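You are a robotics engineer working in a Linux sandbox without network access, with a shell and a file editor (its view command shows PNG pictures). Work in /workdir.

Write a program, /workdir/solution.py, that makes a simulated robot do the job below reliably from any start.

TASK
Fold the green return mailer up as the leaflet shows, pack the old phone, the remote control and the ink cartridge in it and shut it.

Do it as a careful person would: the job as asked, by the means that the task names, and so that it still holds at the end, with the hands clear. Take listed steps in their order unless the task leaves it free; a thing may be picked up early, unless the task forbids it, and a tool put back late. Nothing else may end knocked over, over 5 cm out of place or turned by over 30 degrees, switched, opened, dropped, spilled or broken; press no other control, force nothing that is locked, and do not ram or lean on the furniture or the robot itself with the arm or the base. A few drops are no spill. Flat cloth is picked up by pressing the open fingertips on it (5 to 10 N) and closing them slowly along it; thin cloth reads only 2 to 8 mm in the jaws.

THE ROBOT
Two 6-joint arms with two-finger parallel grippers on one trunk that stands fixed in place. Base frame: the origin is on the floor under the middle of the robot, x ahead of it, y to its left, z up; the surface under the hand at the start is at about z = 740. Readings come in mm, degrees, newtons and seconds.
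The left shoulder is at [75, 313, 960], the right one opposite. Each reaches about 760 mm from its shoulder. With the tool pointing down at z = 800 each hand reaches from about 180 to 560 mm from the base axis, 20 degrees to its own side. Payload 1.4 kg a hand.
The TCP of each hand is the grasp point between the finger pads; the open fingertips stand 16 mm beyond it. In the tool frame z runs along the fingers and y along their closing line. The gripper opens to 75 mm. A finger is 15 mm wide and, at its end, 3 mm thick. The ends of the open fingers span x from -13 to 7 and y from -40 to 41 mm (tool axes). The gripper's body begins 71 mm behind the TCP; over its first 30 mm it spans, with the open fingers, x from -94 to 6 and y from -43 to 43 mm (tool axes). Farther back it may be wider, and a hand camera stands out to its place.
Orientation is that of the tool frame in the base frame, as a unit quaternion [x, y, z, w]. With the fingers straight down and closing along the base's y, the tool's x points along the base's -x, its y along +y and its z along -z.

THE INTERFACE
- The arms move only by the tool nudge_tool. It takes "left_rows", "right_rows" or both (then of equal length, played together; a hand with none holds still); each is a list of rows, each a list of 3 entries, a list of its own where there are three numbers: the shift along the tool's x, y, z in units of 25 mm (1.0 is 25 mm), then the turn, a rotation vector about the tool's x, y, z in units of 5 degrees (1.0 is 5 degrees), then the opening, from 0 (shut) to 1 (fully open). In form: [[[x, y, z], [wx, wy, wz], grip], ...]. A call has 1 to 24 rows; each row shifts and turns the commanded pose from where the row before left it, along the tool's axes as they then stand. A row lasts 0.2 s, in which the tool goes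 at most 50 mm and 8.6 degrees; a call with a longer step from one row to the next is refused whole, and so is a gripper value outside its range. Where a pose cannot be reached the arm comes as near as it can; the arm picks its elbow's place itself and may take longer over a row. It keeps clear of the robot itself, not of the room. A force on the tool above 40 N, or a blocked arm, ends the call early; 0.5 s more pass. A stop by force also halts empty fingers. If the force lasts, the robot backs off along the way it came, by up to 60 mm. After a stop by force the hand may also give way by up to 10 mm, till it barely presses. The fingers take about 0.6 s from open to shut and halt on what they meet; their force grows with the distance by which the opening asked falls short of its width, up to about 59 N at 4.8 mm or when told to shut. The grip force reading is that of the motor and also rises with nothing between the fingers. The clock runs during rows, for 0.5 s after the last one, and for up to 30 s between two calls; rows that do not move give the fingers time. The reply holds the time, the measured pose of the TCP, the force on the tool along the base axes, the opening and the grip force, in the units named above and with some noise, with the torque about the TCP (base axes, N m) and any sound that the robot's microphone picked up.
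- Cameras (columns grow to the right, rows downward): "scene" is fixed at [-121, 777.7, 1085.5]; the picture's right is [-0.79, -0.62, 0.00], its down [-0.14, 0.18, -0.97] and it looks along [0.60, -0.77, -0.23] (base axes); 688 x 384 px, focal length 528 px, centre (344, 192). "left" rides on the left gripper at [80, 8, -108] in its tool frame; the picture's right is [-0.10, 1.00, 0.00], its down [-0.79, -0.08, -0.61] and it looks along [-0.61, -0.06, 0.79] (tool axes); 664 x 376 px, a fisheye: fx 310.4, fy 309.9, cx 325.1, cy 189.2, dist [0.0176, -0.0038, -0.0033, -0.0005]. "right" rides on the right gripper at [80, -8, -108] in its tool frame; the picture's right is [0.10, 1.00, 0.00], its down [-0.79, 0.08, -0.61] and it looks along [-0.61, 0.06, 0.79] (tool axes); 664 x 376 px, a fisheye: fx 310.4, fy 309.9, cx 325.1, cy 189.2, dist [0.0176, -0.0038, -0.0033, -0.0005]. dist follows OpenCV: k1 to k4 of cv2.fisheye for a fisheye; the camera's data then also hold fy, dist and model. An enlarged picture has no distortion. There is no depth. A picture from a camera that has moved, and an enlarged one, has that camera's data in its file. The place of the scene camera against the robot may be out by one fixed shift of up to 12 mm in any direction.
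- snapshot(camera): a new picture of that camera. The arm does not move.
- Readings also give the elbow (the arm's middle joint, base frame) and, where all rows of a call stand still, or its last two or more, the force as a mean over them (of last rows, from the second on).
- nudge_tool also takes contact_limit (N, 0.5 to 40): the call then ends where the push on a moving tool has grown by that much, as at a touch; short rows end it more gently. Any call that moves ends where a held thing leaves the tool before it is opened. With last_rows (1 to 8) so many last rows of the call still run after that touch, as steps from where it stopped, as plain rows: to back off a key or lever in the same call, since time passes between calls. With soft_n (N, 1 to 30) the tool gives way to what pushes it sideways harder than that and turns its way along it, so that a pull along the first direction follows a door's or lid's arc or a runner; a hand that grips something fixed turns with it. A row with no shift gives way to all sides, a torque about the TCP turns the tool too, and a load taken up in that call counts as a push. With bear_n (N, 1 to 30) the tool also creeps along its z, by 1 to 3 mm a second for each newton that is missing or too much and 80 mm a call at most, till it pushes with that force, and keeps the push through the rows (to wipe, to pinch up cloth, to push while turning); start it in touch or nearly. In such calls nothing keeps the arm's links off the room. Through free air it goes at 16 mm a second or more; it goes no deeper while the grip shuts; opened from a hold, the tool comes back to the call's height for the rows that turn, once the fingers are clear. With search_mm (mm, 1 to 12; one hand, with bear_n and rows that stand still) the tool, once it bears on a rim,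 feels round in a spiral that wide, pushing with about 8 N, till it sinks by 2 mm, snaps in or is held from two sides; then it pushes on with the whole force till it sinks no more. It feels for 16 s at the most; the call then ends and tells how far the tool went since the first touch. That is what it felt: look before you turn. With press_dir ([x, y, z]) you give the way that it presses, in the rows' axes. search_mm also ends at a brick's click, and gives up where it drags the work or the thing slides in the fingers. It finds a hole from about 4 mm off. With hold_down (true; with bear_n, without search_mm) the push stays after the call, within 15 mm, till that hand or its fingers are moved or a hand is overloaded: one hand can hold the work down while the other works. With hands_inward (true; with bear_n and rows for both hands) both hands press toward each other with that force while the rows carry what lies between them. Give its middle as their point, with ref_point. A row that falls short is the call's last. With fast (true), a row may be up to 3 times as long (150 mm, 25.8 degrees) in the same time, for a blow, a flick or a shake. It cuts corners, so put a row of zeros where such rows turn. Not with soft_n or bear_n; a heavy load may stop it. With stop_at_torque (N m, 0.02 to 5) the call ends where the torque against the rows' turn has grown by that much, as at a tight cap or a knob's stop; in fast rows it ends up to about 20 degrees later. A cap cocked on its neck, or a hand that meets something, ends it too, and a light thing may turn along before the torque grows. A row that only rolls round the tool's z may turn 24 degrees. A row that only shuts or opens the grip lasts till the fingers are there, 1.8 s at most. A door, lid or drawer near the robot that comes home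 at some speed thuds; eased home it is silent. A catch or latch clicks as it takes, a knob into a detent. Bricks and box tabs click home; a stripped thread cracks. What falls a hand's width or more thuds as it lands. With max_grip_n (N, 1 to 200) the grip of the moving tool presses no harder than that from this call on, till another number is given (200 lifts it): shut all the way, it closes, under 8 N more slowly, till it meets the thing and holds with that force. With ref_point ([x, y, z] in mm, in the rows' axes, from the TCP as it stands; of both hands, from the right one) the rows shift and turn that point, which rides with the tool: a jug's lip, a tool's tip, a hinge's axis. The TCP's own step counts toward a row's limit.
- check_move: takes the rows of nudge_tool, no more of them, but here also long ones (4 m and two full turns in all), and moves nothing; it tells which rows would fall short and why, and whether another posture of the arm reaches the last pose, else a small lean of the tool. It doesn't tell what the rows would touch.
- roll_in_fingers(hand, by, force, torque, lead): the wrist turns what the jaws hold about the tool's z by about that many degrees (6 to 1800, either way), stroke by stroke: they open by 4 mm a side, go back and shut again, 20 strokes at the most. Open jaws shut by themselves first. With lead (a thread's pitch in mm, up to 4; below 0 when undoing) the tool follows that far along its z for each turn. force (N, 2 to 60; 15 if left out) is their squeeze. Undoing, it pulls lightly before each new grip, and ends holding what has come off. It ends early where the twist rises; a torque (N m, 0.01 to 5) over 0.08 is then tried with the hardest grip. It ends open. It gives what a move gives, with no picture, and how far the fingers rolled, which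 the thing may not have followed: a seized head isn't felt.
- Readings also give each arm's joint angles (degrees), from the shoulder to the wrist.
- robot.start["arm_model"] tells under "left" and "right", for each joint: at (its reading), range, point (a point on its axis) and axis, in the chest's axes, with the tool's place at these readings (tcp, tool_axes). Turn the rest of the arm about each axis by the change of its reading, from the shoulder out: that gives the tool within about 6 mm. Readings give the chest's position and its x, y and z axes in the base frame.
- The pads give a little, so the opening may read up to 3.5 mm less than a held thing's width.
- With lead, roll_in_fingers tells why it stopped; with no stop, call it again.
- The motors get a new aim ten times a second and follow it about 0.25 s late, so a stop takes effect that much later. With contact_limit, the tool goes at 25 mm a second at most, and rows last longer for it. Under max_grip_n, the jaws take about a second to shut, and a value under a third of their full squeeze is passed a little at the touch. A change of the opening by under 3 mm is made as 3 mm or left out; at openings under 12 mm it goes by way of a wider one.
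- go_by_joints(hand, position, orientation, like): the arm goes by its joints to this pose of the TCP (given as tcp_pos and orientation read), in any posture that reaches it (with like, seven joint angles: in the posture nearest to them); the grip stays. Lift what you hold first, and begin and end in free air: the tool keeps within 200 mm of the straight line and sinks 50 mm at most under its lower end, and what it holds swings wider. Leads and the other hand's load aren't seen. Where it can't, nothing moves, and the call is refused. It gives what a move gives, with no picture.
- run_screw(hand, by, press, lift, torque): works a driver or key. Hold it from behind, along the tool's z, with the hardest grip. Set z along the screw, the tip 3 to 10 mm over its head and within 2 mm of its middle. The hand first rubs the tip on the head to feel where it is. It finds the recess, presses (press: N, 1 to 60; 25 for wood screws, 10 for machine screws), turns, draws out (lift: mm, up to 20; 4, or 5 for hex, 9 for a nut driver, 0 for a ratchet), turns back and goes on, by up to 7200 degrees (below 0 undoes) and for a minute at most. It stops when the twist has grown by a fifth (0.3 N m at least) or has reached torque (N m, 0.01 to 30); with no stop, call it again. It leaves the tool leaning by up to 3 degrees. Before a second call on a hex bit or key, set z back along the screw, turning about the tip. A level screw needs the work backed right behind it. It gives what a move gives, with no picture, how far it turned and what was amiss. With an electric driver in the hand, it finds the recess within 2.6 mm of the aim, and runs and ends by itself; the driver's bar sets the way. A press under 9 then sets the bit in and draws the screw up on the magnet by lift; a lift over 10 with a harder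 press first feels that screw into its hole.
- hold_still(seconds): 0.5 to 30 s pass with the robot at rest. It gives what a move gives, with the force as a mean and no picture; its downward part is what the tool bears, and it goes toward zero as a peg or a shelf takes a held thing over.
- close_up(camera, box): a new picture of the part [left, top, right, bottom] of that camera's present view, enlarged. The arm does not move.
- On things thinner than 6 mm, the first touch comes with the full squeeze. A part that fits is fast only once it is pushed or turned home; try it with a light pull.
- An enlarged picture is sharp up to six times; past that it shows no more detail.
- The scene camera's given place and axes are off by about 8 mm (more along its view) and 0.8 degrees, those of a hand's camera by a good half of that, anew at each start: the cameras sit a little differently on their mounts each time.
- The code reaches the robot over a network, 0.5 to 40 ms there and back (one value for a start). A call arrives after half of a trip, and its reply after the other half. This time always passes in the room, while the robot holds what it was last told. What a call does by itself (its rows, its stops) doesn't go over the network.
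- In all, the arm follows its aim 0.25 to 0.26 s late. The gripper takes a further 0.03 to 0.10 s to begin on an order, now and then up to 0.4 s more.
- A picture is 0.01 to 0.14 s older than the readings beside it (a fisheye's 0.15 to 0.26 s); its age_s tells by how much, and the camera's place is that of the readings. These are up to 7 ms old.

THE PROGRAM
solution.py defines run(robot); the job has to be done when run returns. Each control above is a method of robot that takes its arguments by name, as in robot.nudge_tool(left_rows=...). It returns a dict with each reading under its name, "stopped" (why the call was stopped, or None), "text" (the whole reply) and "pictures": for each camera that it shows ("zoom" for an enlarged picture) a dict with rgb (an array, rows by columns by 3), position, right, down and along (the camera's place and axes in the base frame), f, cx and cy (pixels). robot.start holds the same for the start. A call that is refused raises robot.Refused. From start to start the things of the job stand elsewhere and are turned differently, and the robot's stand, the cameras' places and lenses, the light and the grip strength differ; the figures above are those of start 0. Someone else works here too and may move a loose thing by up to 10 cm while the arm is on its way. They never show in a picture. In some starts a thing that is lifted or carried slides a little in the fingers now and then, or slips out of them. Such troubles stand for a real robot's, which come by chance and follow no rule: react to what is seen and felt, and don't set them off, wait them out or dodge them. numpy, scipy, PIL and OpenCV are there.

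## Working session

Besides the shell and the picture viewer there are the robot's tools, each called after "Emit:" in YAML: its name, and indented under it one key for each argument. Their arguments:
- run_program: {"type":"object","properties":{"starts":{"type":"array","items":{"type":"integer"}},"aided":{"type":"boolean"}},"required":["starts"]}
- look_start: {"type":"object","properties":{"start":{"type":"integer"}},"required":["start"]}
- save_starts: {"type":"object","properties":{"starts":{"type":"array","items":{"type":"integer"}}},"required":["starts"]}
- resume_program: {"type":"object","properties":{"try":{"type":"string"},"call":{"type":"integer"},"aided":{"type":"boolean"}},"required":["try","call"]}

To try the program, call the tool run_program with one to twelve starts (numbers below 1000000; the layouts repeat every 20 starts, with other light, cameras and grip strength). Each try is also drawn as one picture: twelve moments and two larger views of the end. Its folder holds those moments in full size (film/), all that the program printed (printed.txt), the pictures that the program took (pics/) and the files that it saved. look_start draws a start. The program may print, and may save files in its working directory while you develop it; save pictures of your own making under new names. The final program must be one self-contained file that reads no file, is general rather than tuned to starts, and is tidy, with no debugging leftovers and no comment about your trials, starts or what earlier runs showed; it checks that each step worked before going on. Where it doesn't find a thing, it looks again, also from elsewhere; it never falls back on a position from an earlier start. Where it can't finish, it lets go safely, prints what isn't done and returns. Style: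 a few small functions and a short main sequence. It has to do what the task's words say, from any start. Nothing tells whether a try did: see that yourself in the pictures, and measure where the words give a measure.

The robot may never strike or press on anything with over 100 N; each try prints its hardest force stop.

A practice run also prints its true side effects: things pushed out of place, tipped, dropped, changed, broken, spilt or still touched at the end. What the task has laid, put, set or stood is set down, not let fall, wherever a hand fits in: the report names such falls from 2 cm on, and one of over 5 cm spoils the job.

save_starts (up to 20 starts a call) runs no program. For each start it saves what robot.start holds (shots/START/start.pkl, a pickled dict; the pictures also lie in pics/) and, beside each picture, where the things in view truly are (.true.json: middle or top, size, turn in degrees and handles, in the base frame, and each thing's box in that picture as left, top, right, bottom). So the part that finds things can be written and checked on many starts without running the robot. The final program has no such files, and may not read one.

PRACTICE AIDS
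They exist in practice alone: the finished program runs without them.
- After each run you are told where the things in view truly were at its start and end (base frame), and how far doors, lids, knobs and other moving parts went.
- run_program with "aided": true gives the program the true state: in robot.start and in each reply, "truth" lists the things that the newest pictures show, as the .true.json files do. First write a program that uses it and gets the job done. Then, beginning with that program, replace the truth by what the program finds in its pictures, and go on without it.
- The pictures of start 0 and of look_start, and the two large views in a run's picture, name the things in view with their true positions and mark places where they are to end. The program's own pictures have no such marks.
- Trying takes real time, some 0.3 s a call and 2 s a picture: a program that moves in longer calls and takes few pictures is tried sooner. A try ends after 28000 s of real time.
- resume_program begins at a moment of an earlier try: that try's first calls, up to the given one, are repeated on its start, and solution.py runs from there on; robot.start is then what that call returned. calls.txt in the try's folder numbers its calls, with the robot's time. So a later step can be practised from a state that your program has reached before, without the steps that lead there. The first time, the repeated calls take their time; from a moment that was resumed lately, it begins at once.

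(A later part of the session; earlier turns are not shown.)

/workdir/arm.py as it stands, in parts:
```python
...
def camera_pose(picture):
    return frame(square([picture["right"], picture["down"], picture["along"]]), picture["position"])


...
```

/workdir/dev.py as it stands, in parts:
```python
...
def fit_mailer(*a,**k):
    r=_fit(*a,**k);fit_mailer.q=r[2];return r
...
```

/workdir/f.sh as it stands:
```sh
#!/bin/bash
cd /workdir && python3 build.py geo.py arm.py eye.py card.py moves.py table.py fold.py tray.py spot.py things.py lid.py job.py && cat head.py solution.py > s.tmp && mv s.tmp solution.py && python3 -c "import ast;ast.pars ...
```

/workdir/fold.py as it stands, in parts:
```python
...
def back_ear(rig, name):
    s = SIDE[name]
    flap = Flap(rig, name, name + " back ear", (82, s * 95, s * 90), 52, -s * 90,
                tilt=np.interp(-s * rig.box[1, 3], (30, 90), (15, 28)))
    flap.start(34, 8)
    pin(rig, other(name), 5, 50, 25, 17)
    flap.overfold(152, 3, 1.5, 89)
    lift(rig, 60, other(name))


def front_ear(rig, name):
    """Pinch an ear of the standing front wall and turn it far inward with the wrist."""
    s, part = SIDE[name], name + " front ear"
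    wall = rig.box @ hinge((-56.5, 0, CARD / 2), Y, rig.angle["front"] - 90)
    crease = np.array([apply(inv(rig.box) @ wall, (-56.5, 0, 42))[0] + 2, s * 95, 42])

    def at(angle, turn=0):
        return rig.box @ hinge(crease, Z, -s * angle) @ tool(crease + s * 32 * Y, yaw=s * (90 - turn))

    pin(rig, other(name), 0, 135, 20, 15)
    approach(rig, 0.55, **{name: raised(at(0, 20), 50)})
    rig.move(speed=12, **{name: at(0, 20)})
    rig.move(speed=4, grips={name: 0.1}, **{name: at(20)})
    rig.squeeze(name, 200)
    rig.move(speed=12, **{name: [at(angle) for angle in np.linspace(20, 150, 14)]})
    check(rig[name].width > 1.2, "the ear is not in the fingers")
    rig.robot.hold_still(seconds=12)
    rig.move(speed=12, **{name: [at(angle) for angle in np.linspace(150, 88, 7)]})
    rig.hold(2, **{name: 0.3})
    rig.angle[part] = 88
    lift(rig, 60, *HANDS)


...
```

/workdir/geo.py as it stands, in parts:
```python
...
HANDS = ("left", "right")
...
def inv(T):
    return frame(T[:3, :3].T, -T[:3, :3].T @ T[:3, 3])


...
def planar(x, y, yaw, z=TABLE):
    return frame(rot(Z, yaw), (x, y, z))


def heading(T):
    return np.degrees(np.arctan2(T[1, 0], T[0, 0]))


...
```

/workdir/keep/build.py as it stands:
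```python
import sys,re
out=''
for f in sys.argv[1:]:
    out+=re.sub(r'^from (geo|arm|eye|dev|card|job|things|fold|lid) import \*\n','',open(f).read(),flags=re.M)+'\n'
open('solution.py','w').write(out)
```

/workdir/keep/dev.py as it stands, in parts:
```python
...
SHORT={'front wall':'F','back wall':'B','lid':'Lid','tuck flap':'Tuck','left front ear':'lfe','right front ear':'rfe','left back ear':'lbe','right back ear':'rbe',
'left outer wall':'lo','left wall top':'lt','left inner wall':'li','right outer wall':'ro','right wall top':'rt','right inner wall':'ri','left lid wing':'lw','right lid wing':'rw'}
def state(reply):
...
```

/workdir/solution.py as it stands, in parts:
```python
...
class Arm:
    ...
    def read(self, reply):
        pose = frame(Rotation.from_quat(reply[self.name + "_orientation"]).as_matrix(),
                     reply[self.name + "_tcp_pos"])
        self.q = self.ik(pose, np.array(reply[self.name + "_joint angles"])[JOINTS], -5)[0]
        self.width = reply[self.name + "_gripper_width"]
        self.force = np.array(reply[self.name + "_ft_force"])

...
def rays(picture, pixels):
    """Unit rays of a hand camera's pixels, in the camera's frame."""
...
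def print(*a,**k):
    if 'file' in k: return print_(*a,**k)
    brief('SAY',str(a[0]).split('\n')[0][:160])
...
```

```bash
cd /workdir && ./f.sh && python3 - <<'E'
import ast,re,collections
s=open('solution.py').read();t=ast.parse(s)
names=collections.Counter(re.findall(r'[A-Za-z_]\w*',s))
for n in ast.walk(t):
    if isinstance(n,(ast.FunctionDef,ast.ClassDef)) and names[n.name]<2: print('unused',n.name)
    if isinstance(n,ast.FunctionDef):
        st={x.id for x in ast.walk(n) if isinstance(x,ast.Name) and isinstance(x.ctx,ast.Store)}|{a.arg for a in n.args.args}
        ld={x.id for x in ast.walk(n) if isinstance(x,ast.Name) and isinstance(x.ctx,ast.Load)}
        u=[v for v in st-ld if v not in('_','self')]
        if u: print('unused var',n.name,u)
for n in t.body:
    if isinstance(n,ast.Assign):
        for x in ast.walk(n.targets[0]):
            if isinstance(x,ast.Name) and names[x.id]<2: print('unused const',x.id)
print(len(s.split('\n')),sum(1 for l in s.split('\n') if not l.strip()))
for i,l in enumerate(s.split('\n'),1):
    if len(l)>124: print(i,len(l),l.strip()[:60])
print([ (n.name,n.end_lineno-n.lineno+1) for n in ast.walk(t) if isinstance(n,ast.FunctionDef) and n.end_lineno-n.lineno>28])
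print([n.name for n in ast.walk(t) if isinstance(n,ast.FunctionDef) and not ast.get_docstring(n) and n in t.body])
E
cat build.py; sed -n 1,26p solution.py; grep -n "^# ---" solution.py
```

```text
unused run
unused __getitem__
1713 343
272 130 short = re.findall(r"(left|right) hand would fall short: row
287 127 self.reply = self.robot.nudge_tool(**{name + "_rows": self[n
289 126 trouble = self.reply["stopped"] or [self.reply[key] for key 
620 126 return silhouette(picture, [apply(poses[part], outline + CAR
1063 131 flaps = [Flap(rig, name, "front", (-56.5, s * (-28 if turned
1210 133 """Bear on the wall's top with the palm, squeeze the tabs al
1278 132 attempt(rig, "building the %s side" % name, lambda: name in 
1320 129 cv2.rectangle(canvas, 80 + shift[::-1] - (width, length), 79
1368 126 model, counts = portrait(thing, grid(15 * CELL, 15 * CELL, C
1447 126 rig.move(speed=10, pushes={name: -force * Z + 2 * unit(goal 
1634 131 rig.move(speed=10, pushes={name: rig.box[:3, :3] @ (1.5, 0, 
1676 125 go(lid, tuck, min(75, 2 * reach * np.cos(np.radians(tuck / 2
1689 132 attempt(rig, "creasing the " + wing, lambda: name in rig.cre
1690 126 attempt(rig, "creasing the tuck flap", lambda: rig.angle.get
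[('fit_blank', 33), ('fit_mailer', 34), ('latch', 32), ('crease_wing', 46), ('shut', 41)]
['check', 'unit', 'rot', 'rotvec', 'frame', 'inv', 'apply', 'hinge', 'twist', 'blend', 'planar', 'heading', 'square', 'camera_pose', 'sample', 'mirrored', 'total', 'other', 'raised', 'aloft', 'press', 'lookout', 'stands_at', 'near_hand', 'back_ear', 'side_wall', 'build_tray', 'place_tray', 'grid', 'within_walls', 'close', 'run']
import sys,re
out=''
for f in sys.argv[1:]:
    out+=re.sub(r'^from (geo|arm|eye|dev|card|job|things|fold|lid|moves|table|tray|spot) import \*\n','',open(f).read(),flags=re.M).strip('\n')+'\n\n\n'
open('solution.py','w').write(out.rstrip('\n')+'\n')
"""Fold the return mailer, pack the phone, the remote control and the ink cartridge in it, and shut it.

Lengths are in mm and angles in degrees; poses are 4 x 4 matrices. The mailer's frame (u, v, z) lies under the
middle of its base, with u toward the lid and v to the left. The arms are calibrated on pictures of the flat blank.
After each step a model of the panels is fitted to the hands' pictures, and the step is repeated if it did not work.
"""
import collections
import contextlib
import itertools
import re

import cv2
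import numpy as np
from scipy.spatial.transform import Rotation

# ---------------------------------------------------------------- geometry

X, Y, Z = np.eye(3)
DOWN = np.diag([-1.0, 1.0, -1.0])
TABLE = 740.0
HANDS = ("left", "right")
SIDE = {"left": 1, "right": -1}


class Failed(Exception):
    """A step did not work and cannot be put right."""
16:# ---------------------------------------------------------------- geometry
110:# -------------------------------------------------------------------- arms
401:# ------------------------------------------------------------------ cameras
447:# --------------------------------------------------------------- flat blank
559:# ------------------------------------------------------ tracking the mailer
679:# --------------------------------------------------------------- basic moves
822:# ---------------------------------------------------- the table and the blank
955:# ---------------------------------------------------------- creasing flaps
1151:# --------------------------------------------------------- building the tray
1297:# ------------------------------------------------------- finding the things
1384:# ------------------------------------------------------------------ packing
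1558:# ---------------------------------------------------------------------- lid
1697:# ------------------------------------------------------------------ the job
```

```bash
cd /workdir && grep -c "rays(" solution.py; grep snapshot runs/117_start269/calls.txt | awk '$2>600 && $2<1330 {printf "%s:%s ",$1,$2}'; echo; ls runs/117_start269/pics/*.png | sed 's/.*\///; s/.png//' | sort -n | awk -F_ '$1>700 && $1<1450' | tr '\n' ' '
```

```text
1
609:605.7 611:606.5 651:646.7 716:709.7 718:711.2 864:854.3 866:855.8 1002:990.4 1014:1000.6 1016:1001.4 1031:1015.1 1177:1158.7 1179:1159.9 1181:1161.3 1193:1171.2 1195:1172.0 1205:1183.5 1288:1263.3 1300:1273.0 1302:1273.8 1308:1281.8 1310:1282.6 1320:1298.3 1345:1317.9 1357:1329.0 
766_left 768_left 917_left 919_left 1058_left 1070_left 1072_right 1088_left 1236_left 1238_left 1240_left 1252_left 1254_right 1264_right 1349_right 1361_left 1363_right 1369_left 1371_right 1381_right 1407_right 1419_left 1449_left 
```

```bash
cd /workdir && python3 - <<'E'
import cv2,numpy as np
ims=[]
for n in ('766_left','917_left','1058_left','1070_left','1236_left','1252_left'):
    im=cv2.imread('runs/117_start269/pics/%s.png'%n)[0:270,140:540];im=np.clip(im*1.8,0,255).astype(np.uint8);cv2.putText(im,n,(5,15),0,0.5,(0,255,255));ims.append(im)
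cv2.imwrite('m.png',np.vstack([np.hstack(ims[:3]),np.hstack(ims[3:])]))
E
```

```text
(no output)
```

View /workdir/m.png

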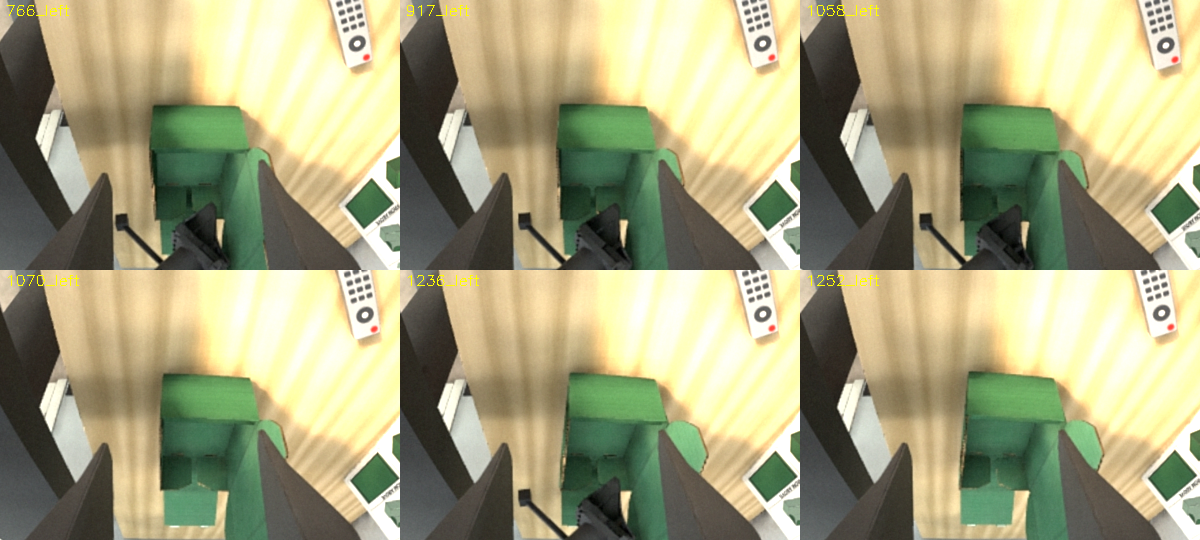

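```bash
cd /workdir && cat > t32.py <<'E'
from dry import *
import json,os,sys
def load(n):
    f='runs/117_start269/pics/%s.png'%n
    p=json.load(open(f[:-4]+'.json'));p['rgb']=cv2.imread(f)[...,::-1].copy();p['into']=inv(camera_pose(p));p['clear']=None;return p
A={'front':85,'back':88,'right outer':26,'right inner':32,'left outer':50,'left top':36,'left inner':74}
for h in HANDS: A.update({h+' front ear':88,h+' back ear':88})
ims=[]
for n in ('698_left','766_left','917_left','1058_left','1236_left','1238_left','1240_left','1252_left','1361_left'):
    if not os.path.exists('runs/117_start269/pics/%s.png'%n): continue
    box,a,q=fit_mailer([load(n)],planar(370,0,0),A,['left outer','left inner'],anywhere=True);print(n,box[:2,3].round(),round(heading(box)),round(q,2),[round(a['left '+k]) for k in('outer','top','inner')])
for n in ('1240_left','1252_left','1361_left'):
    im=cv2.imread('runs/117_start269/pics/%s.png'%n)[0:270,140:540];im=np.clip(im*1.8,0,255).astype(np.uint8);cv2.putText(im,n,(5,15),0,0.5,(0,255,255));ims.append(im)
cv2.imwrite('m.png',np.hstack(ims))
E
python3 t32.py
```

```text
766_left [393.   5.] 3 0.92 [57, 36, 74]
917_left [398.   4.] 2 0.92 [62, 36, 73]
1058_left [400.   4.] 1 0.92 [72, 36, 74]
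1236_left [409.   0.] -3 0.92 [88, 36, 74]
1238_left [408.   3.] -3 0.92 [87, 36, 74]
1240_left [408.   2.] -3 0.92 [88, 36, 74]
1252_left [407.   2.] -2 0.93 [80, 37, 74]
1361_left [410.   2.] -2 0.91 [78, 36, 74]
```

View /workdir/m.png

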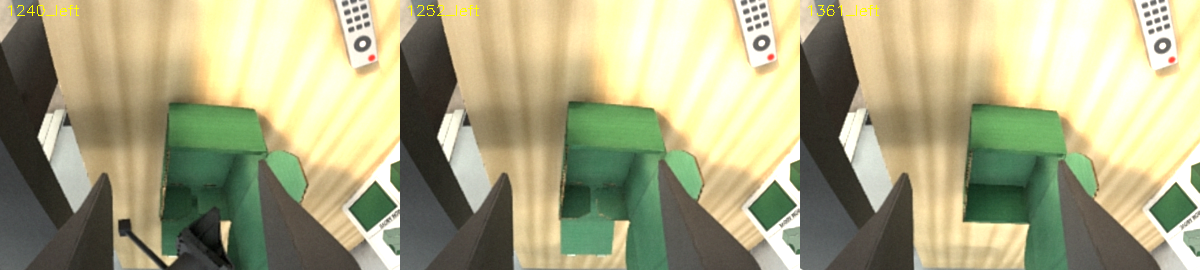

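```bash
cd /workdir && wc -l head.py geo.py arm.py eye.py card.py moves.py table.py fold.py tray.py spot.py things.py lid.py job.py solution.py && cat f.sh b.sh dg.sh && cat head.py geo.py arm.py
```

```text
     6 head.py
   102 geo.py
   291 arm.py
   158 eye.py
   119 card.py
   142 moves.py
   132 table.py
   195 fold.py
   145 tray.py
    86 spot.py
   173 things.py
   138 lid.py
    17 job.py
  1712 solution.py
  3416 total
#!/bin/bash
cd /workdir && python3 build.py geo.py arm.py eye.py card.py moves.py table.py fold.py tray.py spot.py things.py lid.py job.py && cat head.py solution.py > s.tmp && mv s.tmp solution.py && python3 -c "import ast;ast.parse(open('solution.py').read())"
#!/bin/bash
cd /workdir && python3 build.py geo.py arm.py eye.py card.py moves.py table.py fold.py tray.py spot.py things.py lid.py dev.py exp.py && python3 -c "import ast;ast.parse(open('solution.py').read())"
#!/bin/bash
cd /workdir; ./last.sh $1 400 | grep -a "^==\|END\|FAILED\|SAY\|Error" | sed "s/[':,{}]//g; s/the force on the tool passed.*//; s/a move was cut short//" | awk '/^END/{m=999;for(i=3;i<=NF;i+=2) if($i<m) m=$i; print "END n" (NF-1)/2, "min", m; next} {print}' | cut -c1-150
"""Fold the return mailer, pack the phone, the remote control and the ink cartridge in it, and shut it.

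Lengths are in mm and angles in degrees; poses are 4 x 4 matrices. The mailer's frame (u, v, z) lies under the
middle of its base, with u toward the lid and v to the left. The arms are calibrated on pictures of the flat blank.
After each step a model of the panels is fitted to the hands' pictures, and the step is repeated if it did not work.
"""
import collections
import contextlib
import itertools
import re

import cv2
import numpy as np
from scipy.spatial.transform import Rotation

# ---------------------------------------------------------------- geometry

X, Y, Z = np.eye(3)
DOWN = np.diag([-1.0, 1.0, -1.0])
TABLE = 740.0
HANDS = ("left", "right")
SIDE = {"left": 1, "right": -1}


class Failed(Exception):
    """A step did not work and cannot be put right."""


class CutShort(Failed):
    """The robot stopped a move early or would not make it."""


def check(condition, trouble):
    if not condition:
        raise Failed(trouble)


def unit(v):
    v = np.asarray(v, float)
    return v / np.linalg.norm(v)


def rot(axis, degrees):
    return cv2.Rodrigues(unit(axis) * np.radians(degrees))[0]


def rotvec(R):
    return np.degrees(Rotation.from_matrix(R).as_rotvec())


def frame(R=np.eye(3), p=(0, 0, 0)):
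    T = np.eye(4)
    T[:3, :3], T[:3, 3] = R, p
    return T


def inv(T):
    return frame(T[:3, :3].T, -T[:3, :3].T @ T[:3, 3])


def apply(T, points):
    return np.asarray(points, float) @ T[:3, :3].T + T[:3, 3]


def hinge(point, axis, degrees):
    R = rot(axis, degrees)
    return frame(R, point - R @ np.asarray(point, float))


def twist(x):
    return frame(Rotation.from_rotvec(np.radians(x[3:6])).as_matrix(), x[:3])


def gap(A, B):
    """Shift and turn that lead from pose A to pose B, in the outer frame."""
    return np.r_[B[:3, 3] - A[:3, 3], rotvec(B[:3, :3] @ A[:3, :3].T)]


def blend(A, B, t):
    d = gap(A, B) * t
    return frame(twist(d)[:3, :3] @ A[:3, :3], A[:3, 3] + d[:3])


def planar(x, y, yaw, z=TABLE):
    return frame(rot(Z, yaw), (x, y, z))


def heading(T):
    return np.degrees(np.arctan2(T[1, 0], T[0, 0]))


def square(axes):
    u, _, vt = np.linalg.svd(np.array(axes, float).T)
    return u @ vt


def minimise(misses, x, soft, rounds):
    """Gauss-Newton that discounts misses beyond `soft`: the best x, its misses and its covariance."""
    x = np.array(x, float)
    for _ in range(rounds):
        r = misses(x)
        J = np.array([(misses(x + d) - r) / 0.01 for d in 0.01 * np.eye(len(x))]).T
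        for _ in range(4):
            weighted = J.T / (1 + (r / soft) ** 2)
            step = -np.linalg.solve(weighted @ J, weighted @ r)
            x, r = x + step, r + J @ step
    return x, misses(x), np.linalg.inv(weighted @ J)

from geo import *
# -------------------------------------------------------------------- arms

JOINTS = [0, 1, 3, 4, 5, 6]
FRICTION = np.array([0.37, 0.3, 0.83, 0.6, 0.65, 0.6])  # degrees that an unloaded joint trails its aim
LOAD_FRICTION = np.array([0, 0.72, 0, 1.2, 0, 0])
STIFFNESS = np.array([80, 80, 80, 10, 10, 10]) * 1000 * np.radians(1) ** 2  # N mm for a degree of lag and of turn
TIP = 16.0


class Arm:
    """Kinematics of one arm, with the errors of its joints and of its camera's mount."""

    def __init__(self, start, name):
        model, chest = start["arm_model"][name], np.array(start["chest position"])
        self.name = name
        self.home = np.array(model["at"])[JOINTS]
        self.range = np.array(model["range"])[JOINTS]
        self.points = np.array(model["point"])[JOINTS] + chest
        self.axes = np.array([unit(model["axis"][j]) for j in JOINTS])
        self.cross = [np.cross(np.eye(3), a) for a in self.axes]
        self.tool = frame(square(model["tool_axes"]), model["tcp"] + chest)
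        self.q = self.home
        self.read(start)
        self.given_mount = inv(self.fk(self.q)) @ camera_pose(start["pictures"][name])
        self.set_errors(np.zeros(18))
        self.grip, self.pusher, self.trim, self.clear = 1.0, TIP * Z, np.eye(4), None
        self.relax()
        self.command = self.sent = self.fk(self.q)

    def set_errors(self, errors):
        self.errors = errors
        self.offset, self.shift, self.sag = errors[:6], errors[6:9], errors[9:12]
        self.mount = frame(twist(errors[12:])[:3, :3] @ self.given_mount[:3, :3],
                           self.given_mount[:3, 3] + errors[12:15])

    def read(self, reply):
        pose = frame(Rotation.from_quat(reply[self.name + "_orientation"]).as_matrix(),
                     reply[self.name + "_tcp_pos"])
        self.q = self.ik(pose, np.array(reply[self.name + "_joint angles"])[JOINTS], -5)[0]
        self.width = reply[self.name + "_gripper_width"]
        self.force = np.array(reply[self.name + "_ft_force"])

    def relax(self):
        """Aim at the present posture, without any push."""
        self.aim, self.lead, self.push = self.q, np.zeros(6), np.zeros(3)

    def chain(self, q):
        R, p, points, axes = np.eye(3), np.zeros(3), [], []
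        for point, axis, K, t in zip(self.points, self.axes, self.cross, np.radians(q - self.home)):
            points.append(R @ point + p)
            axes.append(R @ axis)
            R = R @ (np.eye(3) + np.sin(t) * K + (1 - np.cos(t)) * K @ K)
            p = points[-1] - R @ point
        return frame(R, p) @ self.tool, np.array(points), np.array(axes)

    def fk(self, q):
        return self.chain(q)[0]

    def jacobian(self, q):
        T, points, axes = self.chain(q)
        return T, np.vstack([np.radians(np.cross(axes, T[:3, 3] - points).T), axes.T])

    def ik(self, pose, q, margin=0.0):
        weight = np.array([1, 1, 1, 3, 3, 3.0])
        for _ in range(40):
            T, J = self.jacobian(q)
            miss, J = gap(T, pose) * weight, J * weight[:, None]
            if np.linalg.norm(miss) < 0.03:
                break
            step = np.linalg.solve(J.T @ J + 0.02 * np.eye(6), J.T @ miss)
            q = np.clip(q + step * min(1, 20 / np.abs(step).max()),
                        self.range[:, 0] + margin, self.range[:, 1] - margin)
        return q, np.linalg.norm(miss)

    def load(self, q):
        """Each joint's lever on the hand's weight, in units of 300 mm."""
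        T, points, axes = self.chain(q)
        return (np.cross(apply(T, (-38, 0, -110)) - points, -Z / 300) * axes).sum(1)

    def friction(self, q):
        return FRICTION + LOAD_FRICTION * np.abs(self.load(q))

    def bend(self, q):
        """True joint angles less the read ones."""
        return self.offset + np.r_[0, self.sag, 0, 0] * self.load(q)

    def true(self, q):
        return frame(p=self.shift) @ self.fk(q + self.bend(q))

    def solve(self, pose, q):
        """Joint readings at which the tool truly stands at the pose, and by how much it misses."""
        miss = 0
        for _ in range(2):
            bend = self.bend(q)
            q, miss = self.ik(frame(p=-self.shift) @ pose, q + bend, -4)
            q = q - bend
        kept = np.clip(q, self.range[:, 0] + 2.5, self.range[:, 1] - 2.5)
        return kept, miss + 4 * np.abs(kept - q).sum()

    @property
    def pose(self):
        return self.true(self.q)

    @property
    def goal(self):
        return self.true(self.aim)

    def order(self, aim, lead, grip):
        """The next pose to command on the way to the given joint aim, with the opening."""
        T, J = self.jacobian(aim)
        effort = np.r_[self.push, np.radians(np.cross(T[:3, :3] @ self.pusher, self.push))] @ J
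        target = self.fk(aim + lead + effort / STIFFNESS)
        step = gap(self.command, target)
        part = min(1, 44 / (np.linalg.norm(step[:3]) + 1e-9), 8.3 / (np.linalg.norm(step[3:]) + 1e-9))
        self.command = blend(self.command, target, part)
        self.aim, self.lead, self.grip, self.arrived = aim, lead, grip, part == 1
        return self.command.copy(), float(grip)

    def rows(self, orders):
        """Orders as rows of the robot's tools."""
        steps = [gap(np.eye(4), inv(a) @ b) for a, (b, _) in zip([self.sent] + [pose for pose, _ in orders], orders)]
        return [[(d[:3] / 25).tolist(), (d[3:] / 5).tolist(), grip] for d, (_, grip) in zip(steps, orders)]

    def lead_for(self, aim):
        """The lead that overcomes each joint's friction on the way to the aim."""
        friction = self.friction(aim)
        return np.clip(self.lead + 8 * (aim - self.aim), -friction, friction)


def camera_pose(picture):
    return frame(square([picture["right"], picture["down"], picture["along"]]), picture["position"])


def steps(start, poses, speed):
    """Poses at most `speed` mm apart along a path through the given ones."""
    path = []
    for pose in poses:
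        d = gap(start, pose)
        n = int(np.ceil(max(np.linalg.norm(d[:3]) / speed, np.linalg.norm(d[3:]) / min(7, speed / 2), 1e-6)))
        path += [blend(start, pose, (i + 1) / n) for i in range(n)]
        start = pose
    return path


class Rig:
    """The robot: moves in true poses, and keeps what is known of the mailer."""

    def __init__(self, robot):
        self.robot = robot
        self.arms = {name: Arm(robot.start, name) for name in HANDS}
        self.heard, self.tries = [], collections.Counter()
        self.box, self.angle, self.latched, self.creased = planar(340, 0, 0), {}, set(), set()
        self.place = self.edge = self.carried = None

    def __getitem__(self, name):
        return self.arms[name]

    def rehearse(self, orders):
        """Shift orders that come too near the trunk away from it, and tell what still falls short."""
        for _ in range(9):
            rows = {name + "_rows": self[name].rows([(frame(p=-4 * X) @ pose, grip) for pose, grip in orders[name]])
                    for name in orders}
            short = re.findall(r"(left|right) hand would fall short: row ([\d, ]+) \((.*)", self.robot.check_move(**rows)["text"])
            if not any("robot's body" in why for _, _, why in short):
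                break
            for name, numbers, why in short:
                for number in re.findall(r"\d+", numbers):
                    orders[name][int(number) - 1][0][0, 3] += 3
        return short

    def send(self, orders, **options):
        """Carry out orders; if a change in the grip ends them early, tell at which."""
        for first in range(0, len(next(iter(orders.values()))), 24):
            part = {name: poses[first:first + 24] for name, poses in orders.items()}
            moving = any(np.abs(row[:2]).max() > 0.001 for name in part for row in self[name].rows(part[name]))
            trouble = moving and self.rehearse(part)
            if not trouble:
                self.reply = self.robot.nudge_tool(**{name + "_rows": self[name].rows(part[name]) for name in part}, **options)
                self.heard += [str(self.reply[key]) for key in self.reply if "sound" in key or "hear" in key]
                trouble = self.reply["stopped"] or [self.reply[key] for key in self.reply if moving and "out of reach" in key]
                for name, arm in self.arms.items():
                    arm.read(self.reply)
                    arm.sent = arm.fk(arm.q) if trouble else part[name][-1][0] if name in part else arm.sent
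            if trouble:
                for arm in self.arms.values():
                    arm.command = arm.sent
                if "held thing left" in trouble:
                    return first + int(re.search(r"row (\d+)", self.reply["text"])[1]) - 1
                for name in orders:
                    self[name].relax()
                raise CutShort("a move was cut short: %s" % (trouble,))

    def play(self, paths, grips, pushes):
        """Play paths of equal length, one pose to a row, while the pushes change evenly to the given ones."""
        plans, rows, stages = {name: [] for name in paths}, {name: [] for name in paths}, []
        pushes = {name: pushes.get(name, self[name].push) for name in paths}
        for name, path in paths.items():
            q = self[name].aim
            for pose in path:
                q, miss = self[name].solve(pose, q)
                if miss > 8:
                    raise Failed("the %s hand cannot reach %s" % (name, pose[:3, 3].round()))
                plans[name].append(q)
        for done, aims in enumerate(zip(*plans.values())):
            for name, push in pushes.items():
                self[name].push = self[name].push + (push - self[name].push) / (len(plans[name]) - done)
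            leads = [self[name].lead_for(aim) for name, aim in zip(plans, aims)]
            while not stages or stages[-1] < done or not all(self[name].arrived for name in plans):
                stages.append(done)
                for name, aim, lead in zip(plans, aims, leads):
                    rows[name].append(self[name].order(aim, lead, grips.get(name, self[name].grip)))
        at = self.send(rows)
        if at is not None:
            for name, plan in plans.items():
                self[name].aim = plan[stages[at]]
            self.hold(1)
            self.play({name: path[stages[at]:] for name, path in paths.items()}, grips, pushes)

    def move(self, speed=25, grips={}, pushes={}, **ways):
        """Move one hand or both, each to a pose or through a list of poses; both arrive together."""
        paths = {name: steps(self[name].goal, way if isinstance(way, list) else [way], speed)
                 for name, way in ways.items()}
        count = max(map(len, paths.values()))
        for name, path in paths.items():
            path = [self[name].goal] + path
            at = np.arange(1, count + 1) * (len(path) - 1) / count
            paths[name] = [blend(path[min(int(t), len(path) - 2)], path[min(int(t), len(path) - 2) + 1],
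                                 t - min(int(t), len(path) - 2)) for t in at]
        self.play(paths, grips, pushes)

    def bear(self, **pushes):
        """Change the forces with which hands push, where they are."""
        self.move(pushes=pushes, **{name: [self[name].goal] * 3 for name in pushes})

    def hold(self, count=1, **grips):
        """Stand still for some rows, with new openings if any are given."""
        if self.send({name: [arm.order(arm.aim, arm.lead, grips.get(name, arm.grip)) for _ in range(count)]
                      for name, arm in self.arms.items()}) is not None:
            self.hold(count)

    def squeeze(self, name, force, grip=0):
        """Shut the fingers on what lies between them with that force."""
        arm = self[name]
        self.send({name: [arm.order(arm.aim, arm.lead, grip) for _ in range(4)]}, max_grip_n=force)

    def settle(self, *names, within=0.8, tries=5):
        """In free air: work each joint up to its aim."""
        before = {name: np.inf for name in names}
        self.hold(1)
        for _ in range(tries):
            rows = {}
            for name in names:
                arm = self[name]
                off = gap(arm.pose, arm.goal)
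                if np.linalg.norm(off[:3]) > within or np.linalg.norm(off[3:]) > within:
                    miss, friction = arm.aim - arm.q, arm.friction(arm.q)
                    stuck = np.abs(arm.q - before[name]) < 0.02
                    lead = np.where(miss * arm.lead > 0, arm.lead + miss + 0.15 * stuck * friction * np.sign(miss),
                                    0.85 * friction * np.sign(miss))
                    lead = np.clip(np.where(np.abs(miss) > 0.06 + 0.1 * (np.arange(6) > 2), lead, arm.lead), -3, 3)
                    rows[name], before[name] = [arm.order(arm.aim, lead, arm.grip) for _ in range(3)], arm.q
            if not rows:
                return
            self.send(rows)

    def anchor(self, name):
        """In free air: command the aim outright, since stops and opening a grip shift the commanded pose."""
        arm = self[name]
        pose = arm.fk(arm.aim)
        arm.read(self.robot.go_by_joints(hand=name, position=pose[:3, 3].tolist(), like=np.insert(arm.aim, 2, 0).tolist(),
                                         orientation=Rotation.from_matrix(pose[:3, :3]).as_quat().tolist()))
        arm.command, arm.sent, arm.lead, arm.push = pose, pose, np.zeros(6), np.zeros(3)

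    def look(self, name):
        """A picture of a hand's camera at rest, with the joint readings that belong to it."""
        arm = self[name]
        for _ in range(4):
            before = arm.pose
            self.hold(1)
            if np.all(np.abs(gap(before, arm.pose)) < (2.5, 2.5, 2.5, 0.6, 0.6, 0.6)):
                break
        picture = self.robot.snapshot(camera=name)["pictures"][name]
        picture["hand"], picture["q"] = name, arm.ik(camera_pose(picture) @ inv(arm.given_mount), arm.q, -5)[0]
        picture["into"], picture["clear"] = arm.trim @ inv(self.camera(picture)), arm.clear
        return picture

    def camera(self, picture):
        arm = self[picture["hand"]]
        return arm.true(picture["q"]) @ arm.mount
```

```bash
cd /workdir && cat eye.py card.py
```

```text
from arm import *
# ------------------------------------------------------------------ cameras

def project(picture, points):
    """Pixels of points that are given in the camera's frame."""
    centre = (picture["cx"] - 0.5, picture["cy"] - 0.5)
    if picture.get("model") != "fisheye":
        return points[..., :2] / np.maximum(points[..., 2:], 1e-3) * picture["f"] + centre
    r = np.maximum(np.hypot(points[..., 0], points[..., 1]), 1e-9)
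    t = np.minimum(np.arctan2(r, points[..., 2]), 1.6)
    scale = t * np.polyval([*picture["dist"][::-1], 1], t * t) / r
    return points[..., :2] * scale[..., None] * (picture["f"], picture["fy"]) + centre


def rays(picture, pixels):
    """Unit rays of a hand camera's pixels, in the camera's frame."""
    m = (np.asarray(pixels, float) + 0.5 - (picture["cx"], picture["cy"])) / (picture["f"], picture["fy"])
    r = t = np.maximum(np.linalg.norm(m, axis=-1), 1e-9)
    for _ in range(6):
        t = r / np.polyval([*picture["dist"][::-1], 1], t * t)
    return np.concatenate([m * (np.sin(t) / r)[..., None], np.cos(t)[..., None]], -1)


def sample(image, pixels):
    pixels = pixels.astype(np.float32)
    return cv2.remap(image, pixels[..., 0], pixels[..., 1], cv2.INTER_LINEAR)


def colours(picture):
    """How green and how wooden each pixel is, from 0 to 1, and its brightness against the table's."""
    if "colours" not in picture:
        rgb = cv2.GaussianBlur(picture["rgb"].astype(np.float32), (0, 0), 0.7) + 2
        tint, light = np.log(rgb[..., ::2] / rgb[..., 1:2]), rgb.mean(2)
        gripper = rgb[325:365, 260:400].mean((0, 1))
        wood = np.log(gripper[::2] / gripper[1]) + (0.15, -0.25)
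        for _ in range(3):
            table = np.linalg.norm(tint - wood, axis=2) < 0.14
            check(table.any(), "the camera sees no table")
            table &= light >= min(np.percentile(light, 60), np.percentile(light[table], 70))
            wood = np.median(tint[table], 0)
        red, blue = np.moveaxis(tint - wood, 2, 0)
        picture["colours"] = np.dstack([np.clip((-0.27 - red) / 0.16, 0, 1) * (blue < 0.3),
                                        np.clip((0.19 - np.hypot(red, 0.8 * blue)) / 0.08, 0, 1),
                                        light / np.median(light[table])]).astype(np.float32)
    return picture["colours"]


# --------------------------------------------------------------- flat blank

CARD = 2.8
HALF_OUTLINE = [
    (-119, 0), (-120.5, 5.5), (-124.5, 9.5), (-129.7, 11), (-129.7, 95.3), (-127.4, 97), (-125.4, 122.8),
    (-111.4, 147), (-64, 147), (-60.1, 143), (-60.1, 97), (-57.5, 104), (-57.5, 172), (-53.2, 172.5),
    (-50.6, 249.3), (50.6, 249.3), (53.2, 172.5), (57.5, 172), (57.5, 104), (60.1, 97), (60.1, 143), (64, 147),
    (111.4, 147), (125.4, 122.8), (127.4, 97), (130.3, 94), (130.6, 88), (132.5, 88), (137.5, 105),
    (143.7, 116), (152.7, 127.4), (165.7, 139.8), (179, 150.7), (209.5, 150.7), (233.2, 87.6), (239.5, 87.4),
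    (240.3, 82.4), (285.5, 82.4), (293, 80.8), (299.8, 76.4), (304.2, 69.8), (305.7, 62.4), (305.7, 0)]


def mirrored(half):
    return np.array(half + [(u, -v) for u, v in half[::-1] if v], float)


OUTLINE = mirrored(HALF_OUTLINE)


def along_edges(polygon, step):
    """Points along a polygon's sides, with their outward normals."""
    sense = np.sign(cv2.contourArea(polygon.astype(np.float32), True))
    points, normals = [], []
    for a, b in zip(polygon, np.roll(polygon, -1, 0)):
        length = np.linalg.norm(b - a)
        if length >= 6:
            n, d = max(1, int((length - 3) / step)), (b - a) / length
            points += [(*(a + d * (1.5 + (i + 0.5) / n * (length - 3))), 0) for i in range(n)]
            normals += [(sense * d[1], -sense * d[0], 0)] * n
    return np.array(points), np.array(normals)


def fit_blank(picture, pose, spans=(30, 18, 10, 5, 3)):
    """Refine the flat blank's pose in the camera's frame on its outline: pose, covariance, edge count."""
    points, normals = along_edges(OUTLINE, 4)
    points = points + CARD * Z
    image, first = colours(picture), pose
    for span in spans:
        p = project(picture, apply(pose, points))
        along = project(picture, apply(pose, points + np.cross(Z, normals))) - p
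        out = project(picture, apply(pose, points + normals)) - p
        n = along[:, ::-1] * (1, -1) / (np.linalg.norm(along, axis=1, keepdims=True) + 1e-9)
        n *= np.sign((n * out).sum(1, keepdims=True))
        s = np.arange(-span - 6, span + 6.1, 0.5)
        strip, s = sample(image, p[:, None] + s[:, None] * n[:, None]), s[12:-12]

        def mean(channel, a, b):
            return np.mean([strip[:, 12 + d:12 + d + len(s), channel] for d in range(a, b + 1)], 0)

        drop = np.clip(mean(0, -3, -1) - mean(0, 1, 3), 0, 1)
        score = drop * (mean(0, -8, -2) * mean(1, 6, 12) > 0.4) * (1 - 0.5 * np.abs(s) / span)
        near = drop * (np.abs(s - s[score.argmax(1), None]) <= 1.5)
        seen = score.max(1) > 0.2
        if seen.sum() < 20:
            return pose, None, 0
        found = (p + n * ((near * s).sum(1) / (near.sum(1) + 1e-9))[:, None])[seen]

        def misses(x):
            moved = twist(x) @ pose
            return np.r_[((project(picture, apply(moved, points[seen])) - found) * n[seen]).sum(1),
                         gap(first, moved) / (60, 60, 60, 10, 10, 10)]

        x, left, spread = minimise(misses, np.zeros(6), max(0.5, span / 6), 2)
        pose = twist(x) @ pose
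    return pose, spread, int((np.abs(left[:-6]) < 0.8).sum())


def never_dark(pictures):
    """Each pixel's greatest brightness, with green counted as bright: it is low on the hand's own fingers."""
    return np.max([colours(p) @ np.float32([0.45, 0, 1]) for p in pictures], 0)


def finger_tips(pictures, arm):
    """Pixels of the two open fingertips."""
    light = never_dark(pictures)
    tips = []
    for x, y in project(pictures[0], apply(inv(arm.given_mount), FINGER_TIPS)):
        left, top = int(x) - 45, int(y) - 45
        patch = cv2.resize(light[top:top + 115, left:left + 90], None, fx=4, fy=4, interpolation=cv2.INTER_CUBIC)
        dark = patch < (np.percentile(patch, 2) + np.percentile(patch, 60)) / 2
        _, labels, stats, _ = cv2.connectedComponentsWithStats(dark.astype(np.uint8))
        rows, columns = np.nonzero(labels == 1 + stats[1:, cv2.CC_STAT_AREA].argmax())
        end = rows < rows.min() + 12
        tips.append((left + (columns[end].mean() + 0.5) / 4 - 0.5, top + rows.min() / 4 - 0.5))
    return np.array(tips)


FINGER_TIPS = np.array([(6, -39.4, TIP), (6, 39.4, TIP)])
ERROR_SIZE = np.array([0.7, 0.7, 0.7, 2, 2, 2, 3, 3, 2, 0.5, 0.5, 0.5, 3, 3, 3, 0.5, 0.5, 0.5])


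def calibrate(rig, views, tips, box):
    """Fit both arms' errors and the blank's pose to views of the flat blank."""
    floor = np.diag([0.6, 0.6, 0.6, 0.15, 0.15, 0.15]) ** 2
    weights = [np.linalg.cholesky(np.linalg.inv(view["spread"] + floor)).T for view in views]

    def misses(x):
        for i, name in enumerate(HANDS):
            rig[name].set_errors(x[3 + 18 * i:21 + 18 * i].copy())
        out = [x[3:] / np.tile(ERROR_SIZE, 2)]
        for view, weight in zip(views, weights):
            off = inv(rig.camera(view)) @ planar(*x[:3]) @ inv(view["blank"])
            out.append(weight @ gap(np.eye(4), off))
        for name, (picture, pixels) in tips.items():
            out.append((project(picture, apply(inv(rig[name].mount), FINGER_TIPS)) - pixels).ravel() / 0.4)
        return np.concatenate(out)

    x = np.r_[box[0, 3], box[1, 3], heading(box), rig["left"].errors, rig["right"].errors]
    x, left, _ = minimise(misses, minimise(misses, x, 30, 1)[0], 3, 2)
    return planar(*x[:3]), left

from eye import *
# ------------------------------------------------------ tracking the mailer

SIDE_PANELS = {
    "outer": ("base", 98.2, [(-57.5, 98.2), (-57.5, 171.4), (57.5, 171.4), (57.5, 98.2)]),
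    "top": ("outer", 171.4, [(-54, 171.4), (-53.2, 178), (53.2, 178), (54, 171.4)]),
    "inner": ("top", 178, [(-53.2, 178), (-50.6, 249.3), (50.6, 249.3), (53.2, 178)]),
    "front ear": ("front", 95, [(-127.4, 95), (-125.4, 122.8), (-111.4, 147), (-62, 147), (-60.1, 95)]),
    "back ear": ("back", 95, [(127.4, 95), (125.4, 122.8), (111.4, 147), (62, 147), (60.1, 95)]),
    "wing": ("lid", 87, [(132.5, 87), (137.5, 105), (152.7, 127.4), (179, 150.7), (209.5, 150.7), (233.2, 87)])}
MIDDLE_PANELS = {
    "base": (None, 0, [(-56.5, 98.2), (56.5, 98.2)]),
    "front": ("base", -56.5, [(-119, 0), (-124.5, 9.5), (-129.7, 11), (-129.7, 95.3), (-56.5, 95.3)]),
    "back": ("base", 56.5, [(56.5, 95.3), (129.6, 95.3)]),
    "lid": ("back", 129.6, [(129.6, 87.4), (239, 87.4)]),
    "tuck": ("lid", 239, [(239, 82.4), (285.5, 82.4), (299.8, 76.4), (305.7, 62.4)])}


def ring(corners, z=0.0):
    """Points along a polygon, so close together that a fisheye does not bend what lies between them."""
    corners = np.c_[corners, np.full(len(corners), z)]
    return np.vstack([np.linspace(a, b, 1 + int(np.linalg.norm(b - a) / 25), endpoint=False)
                      for a, b in zip(corners, np.roll(corners, -1, 0))])


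def all_panels():
    """Each panel's parent, a point on its crease, the crease's direction and its outline in the flat blank."""
    panels = {part: (parent, np.array([u, 0, CARD / 2]), -Y if u >= 0 else Y, ring(mirrored(half)))
              for part, (parent, u, half) in MIDDLE_PANELS.items()}
    for name, s in SIDE.items():
        for part, (parent, v, corners) in SIDE_PANELS.items():
            panels[name + " " + part] = (parent if parent in MIDDLE_PANELS else name + " " + parent,
                                         np.array([0, s * v, CARD / 2]), s * X, ring(np.array(corners) * (1, s)))
    return panels


PANELS = all_panels()
STOPS = {"outer": 91, "back": 92, "lid": 93}


def folded(box, angles):
    """The pose of each panel; a back wall's angle below 0 means that it lies flat and the base has rocked up."""
    back = angles.get("back", 0)
    poses, angles = {None: box @ hinge((56.5, 0, 0), Y, max(-back, 0))}, dict(angles, back=abs(back))
    for part, (parent, point, axis, _) in PANELS.items():
        poses[part] = poses[parent] @ hinge(point, axis, angles[part]) if angles.get(part) else poses[parent]
    return poses


def silhouette(picture, polygons):
    """The pixels that polygons in the base frame cover."""
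    pixels = project(picture, apply(picture["into"], np.vstack(polygons)))
    pixels = np.round(np.clip(pixels, -2000, 2000) * 16).astype(np.int32)
    mask = np.zeros(picture["rgb"].shape[:2], np.uint8)
    for part in np.split(pixels, np.cumsum([len(p) for p in polygons])[:-1]):
        cv2.fillPoly(mask, [part], 1, shift=4)
    return mask


def mailer_mask(picture, poses):
    """The pixels of the faces that the panels turn to the camera."""
    eye = inv(picture["into"])[:3, 3]
    return silhouette(picture, [apply(poses[part], outline + CARD * Z * ((eye - poses[part][:3, 3]) @ poses[part][:3, 2] > 0))
                                for part, (_, _, _, outline) in PANELS.items()])


def total(weights, mask):
    return cv2.mean(weights, mask)[0] * cv2.countNonZero(mask)


def climb(score, x, strides):
    """Better the score by steps along each number and along the way gone so far, with ever shorter strides."""
    x, best = np.array(x, float), score(x)
    for stride in strides:
        for _ in range(8):
            start = x
            for step in [*np.diag(stride * np.ones(len(x))), None]:
                for way in (x - start,) if step is None else (step, -step):
                    while (value := score(x + way)) > best:
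                        x, best = x + way, value
            if x is start:
                break
    return x


def fit_mailer(pictures, box, angles, worked=(), anywhere=False):
    """The pose and the angles at which the mailer best covers what is green, and how well it does so."""
    parts = list(angles)
    first = np.array([box[0, 3], box[1, 3], heading(box)] + [angles[part] for part in parts])
    doubt = np.array([part in worked for part in parts], float)
    stops = np.array([STOPS.get(part.split()[-1], 125) for part in parts])
    weights = []
    for picture in pictures:
        green, wood, light = cv2.split(colours(picture))
        foreign = np.maximum(wood, 0.4 * (light > 0.55)) * (1 if picture["clear"] is None else picture["clear"])
        weights.append(green - (1 - green) * foreign.astype(np.float32))

    def masks(x):
        poses = folded(planar(*x[:3]), dict(zip(parts, x[3:])))
        return [mailer_mask(picture, poses) for picture in pictures]

    def score(x):
        off = (x - first)[3:] ** 2
        cost = 0.5 * off / (1 + doubt * off / 300) + 100 * np.maximum(x[3:] - stops, 0)
        return sum(map(total, weights, masks(x))) - cost.sum()

    x = first
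    if anywhere:
        shifts = np.arange(-160, 161, 40)
        x = max((x + np.r_[a, b, c, np.zeros(len(parts))] for a in shifts for b in shifts for c in (-25, 0, 25)), key=score)
        x = np.r_[climb(lambda y: score(np.r_[y, first[3:]]), x[:3], (16, 6)), first[3:]]
    free = np.eye(len(x))[[3 + parts.index(part) for part in worked]]
    for stride in (3, 1.5):
        tried = itertools.product(*[range(-48 * (part == "back"), 110, 6 * len(worked)) for part in worked])
        x = max([x] + [x + (angle - free @ x) @ free for angle in tried if worked], key=score)
        x = climb(score, x, (stride, stride / 3))
    good = sum(total(np.maximum(w, 0), mask) for w, mask in zip(weights, masks(x)))
    bad = sum(total(np.maximum(-w, 0), mask) for w, mask in zip(weights, masks(x)))
    return planar(*x[:3]), dict(zip(parts, x[3:])), good / (good + bad + 1000)
```

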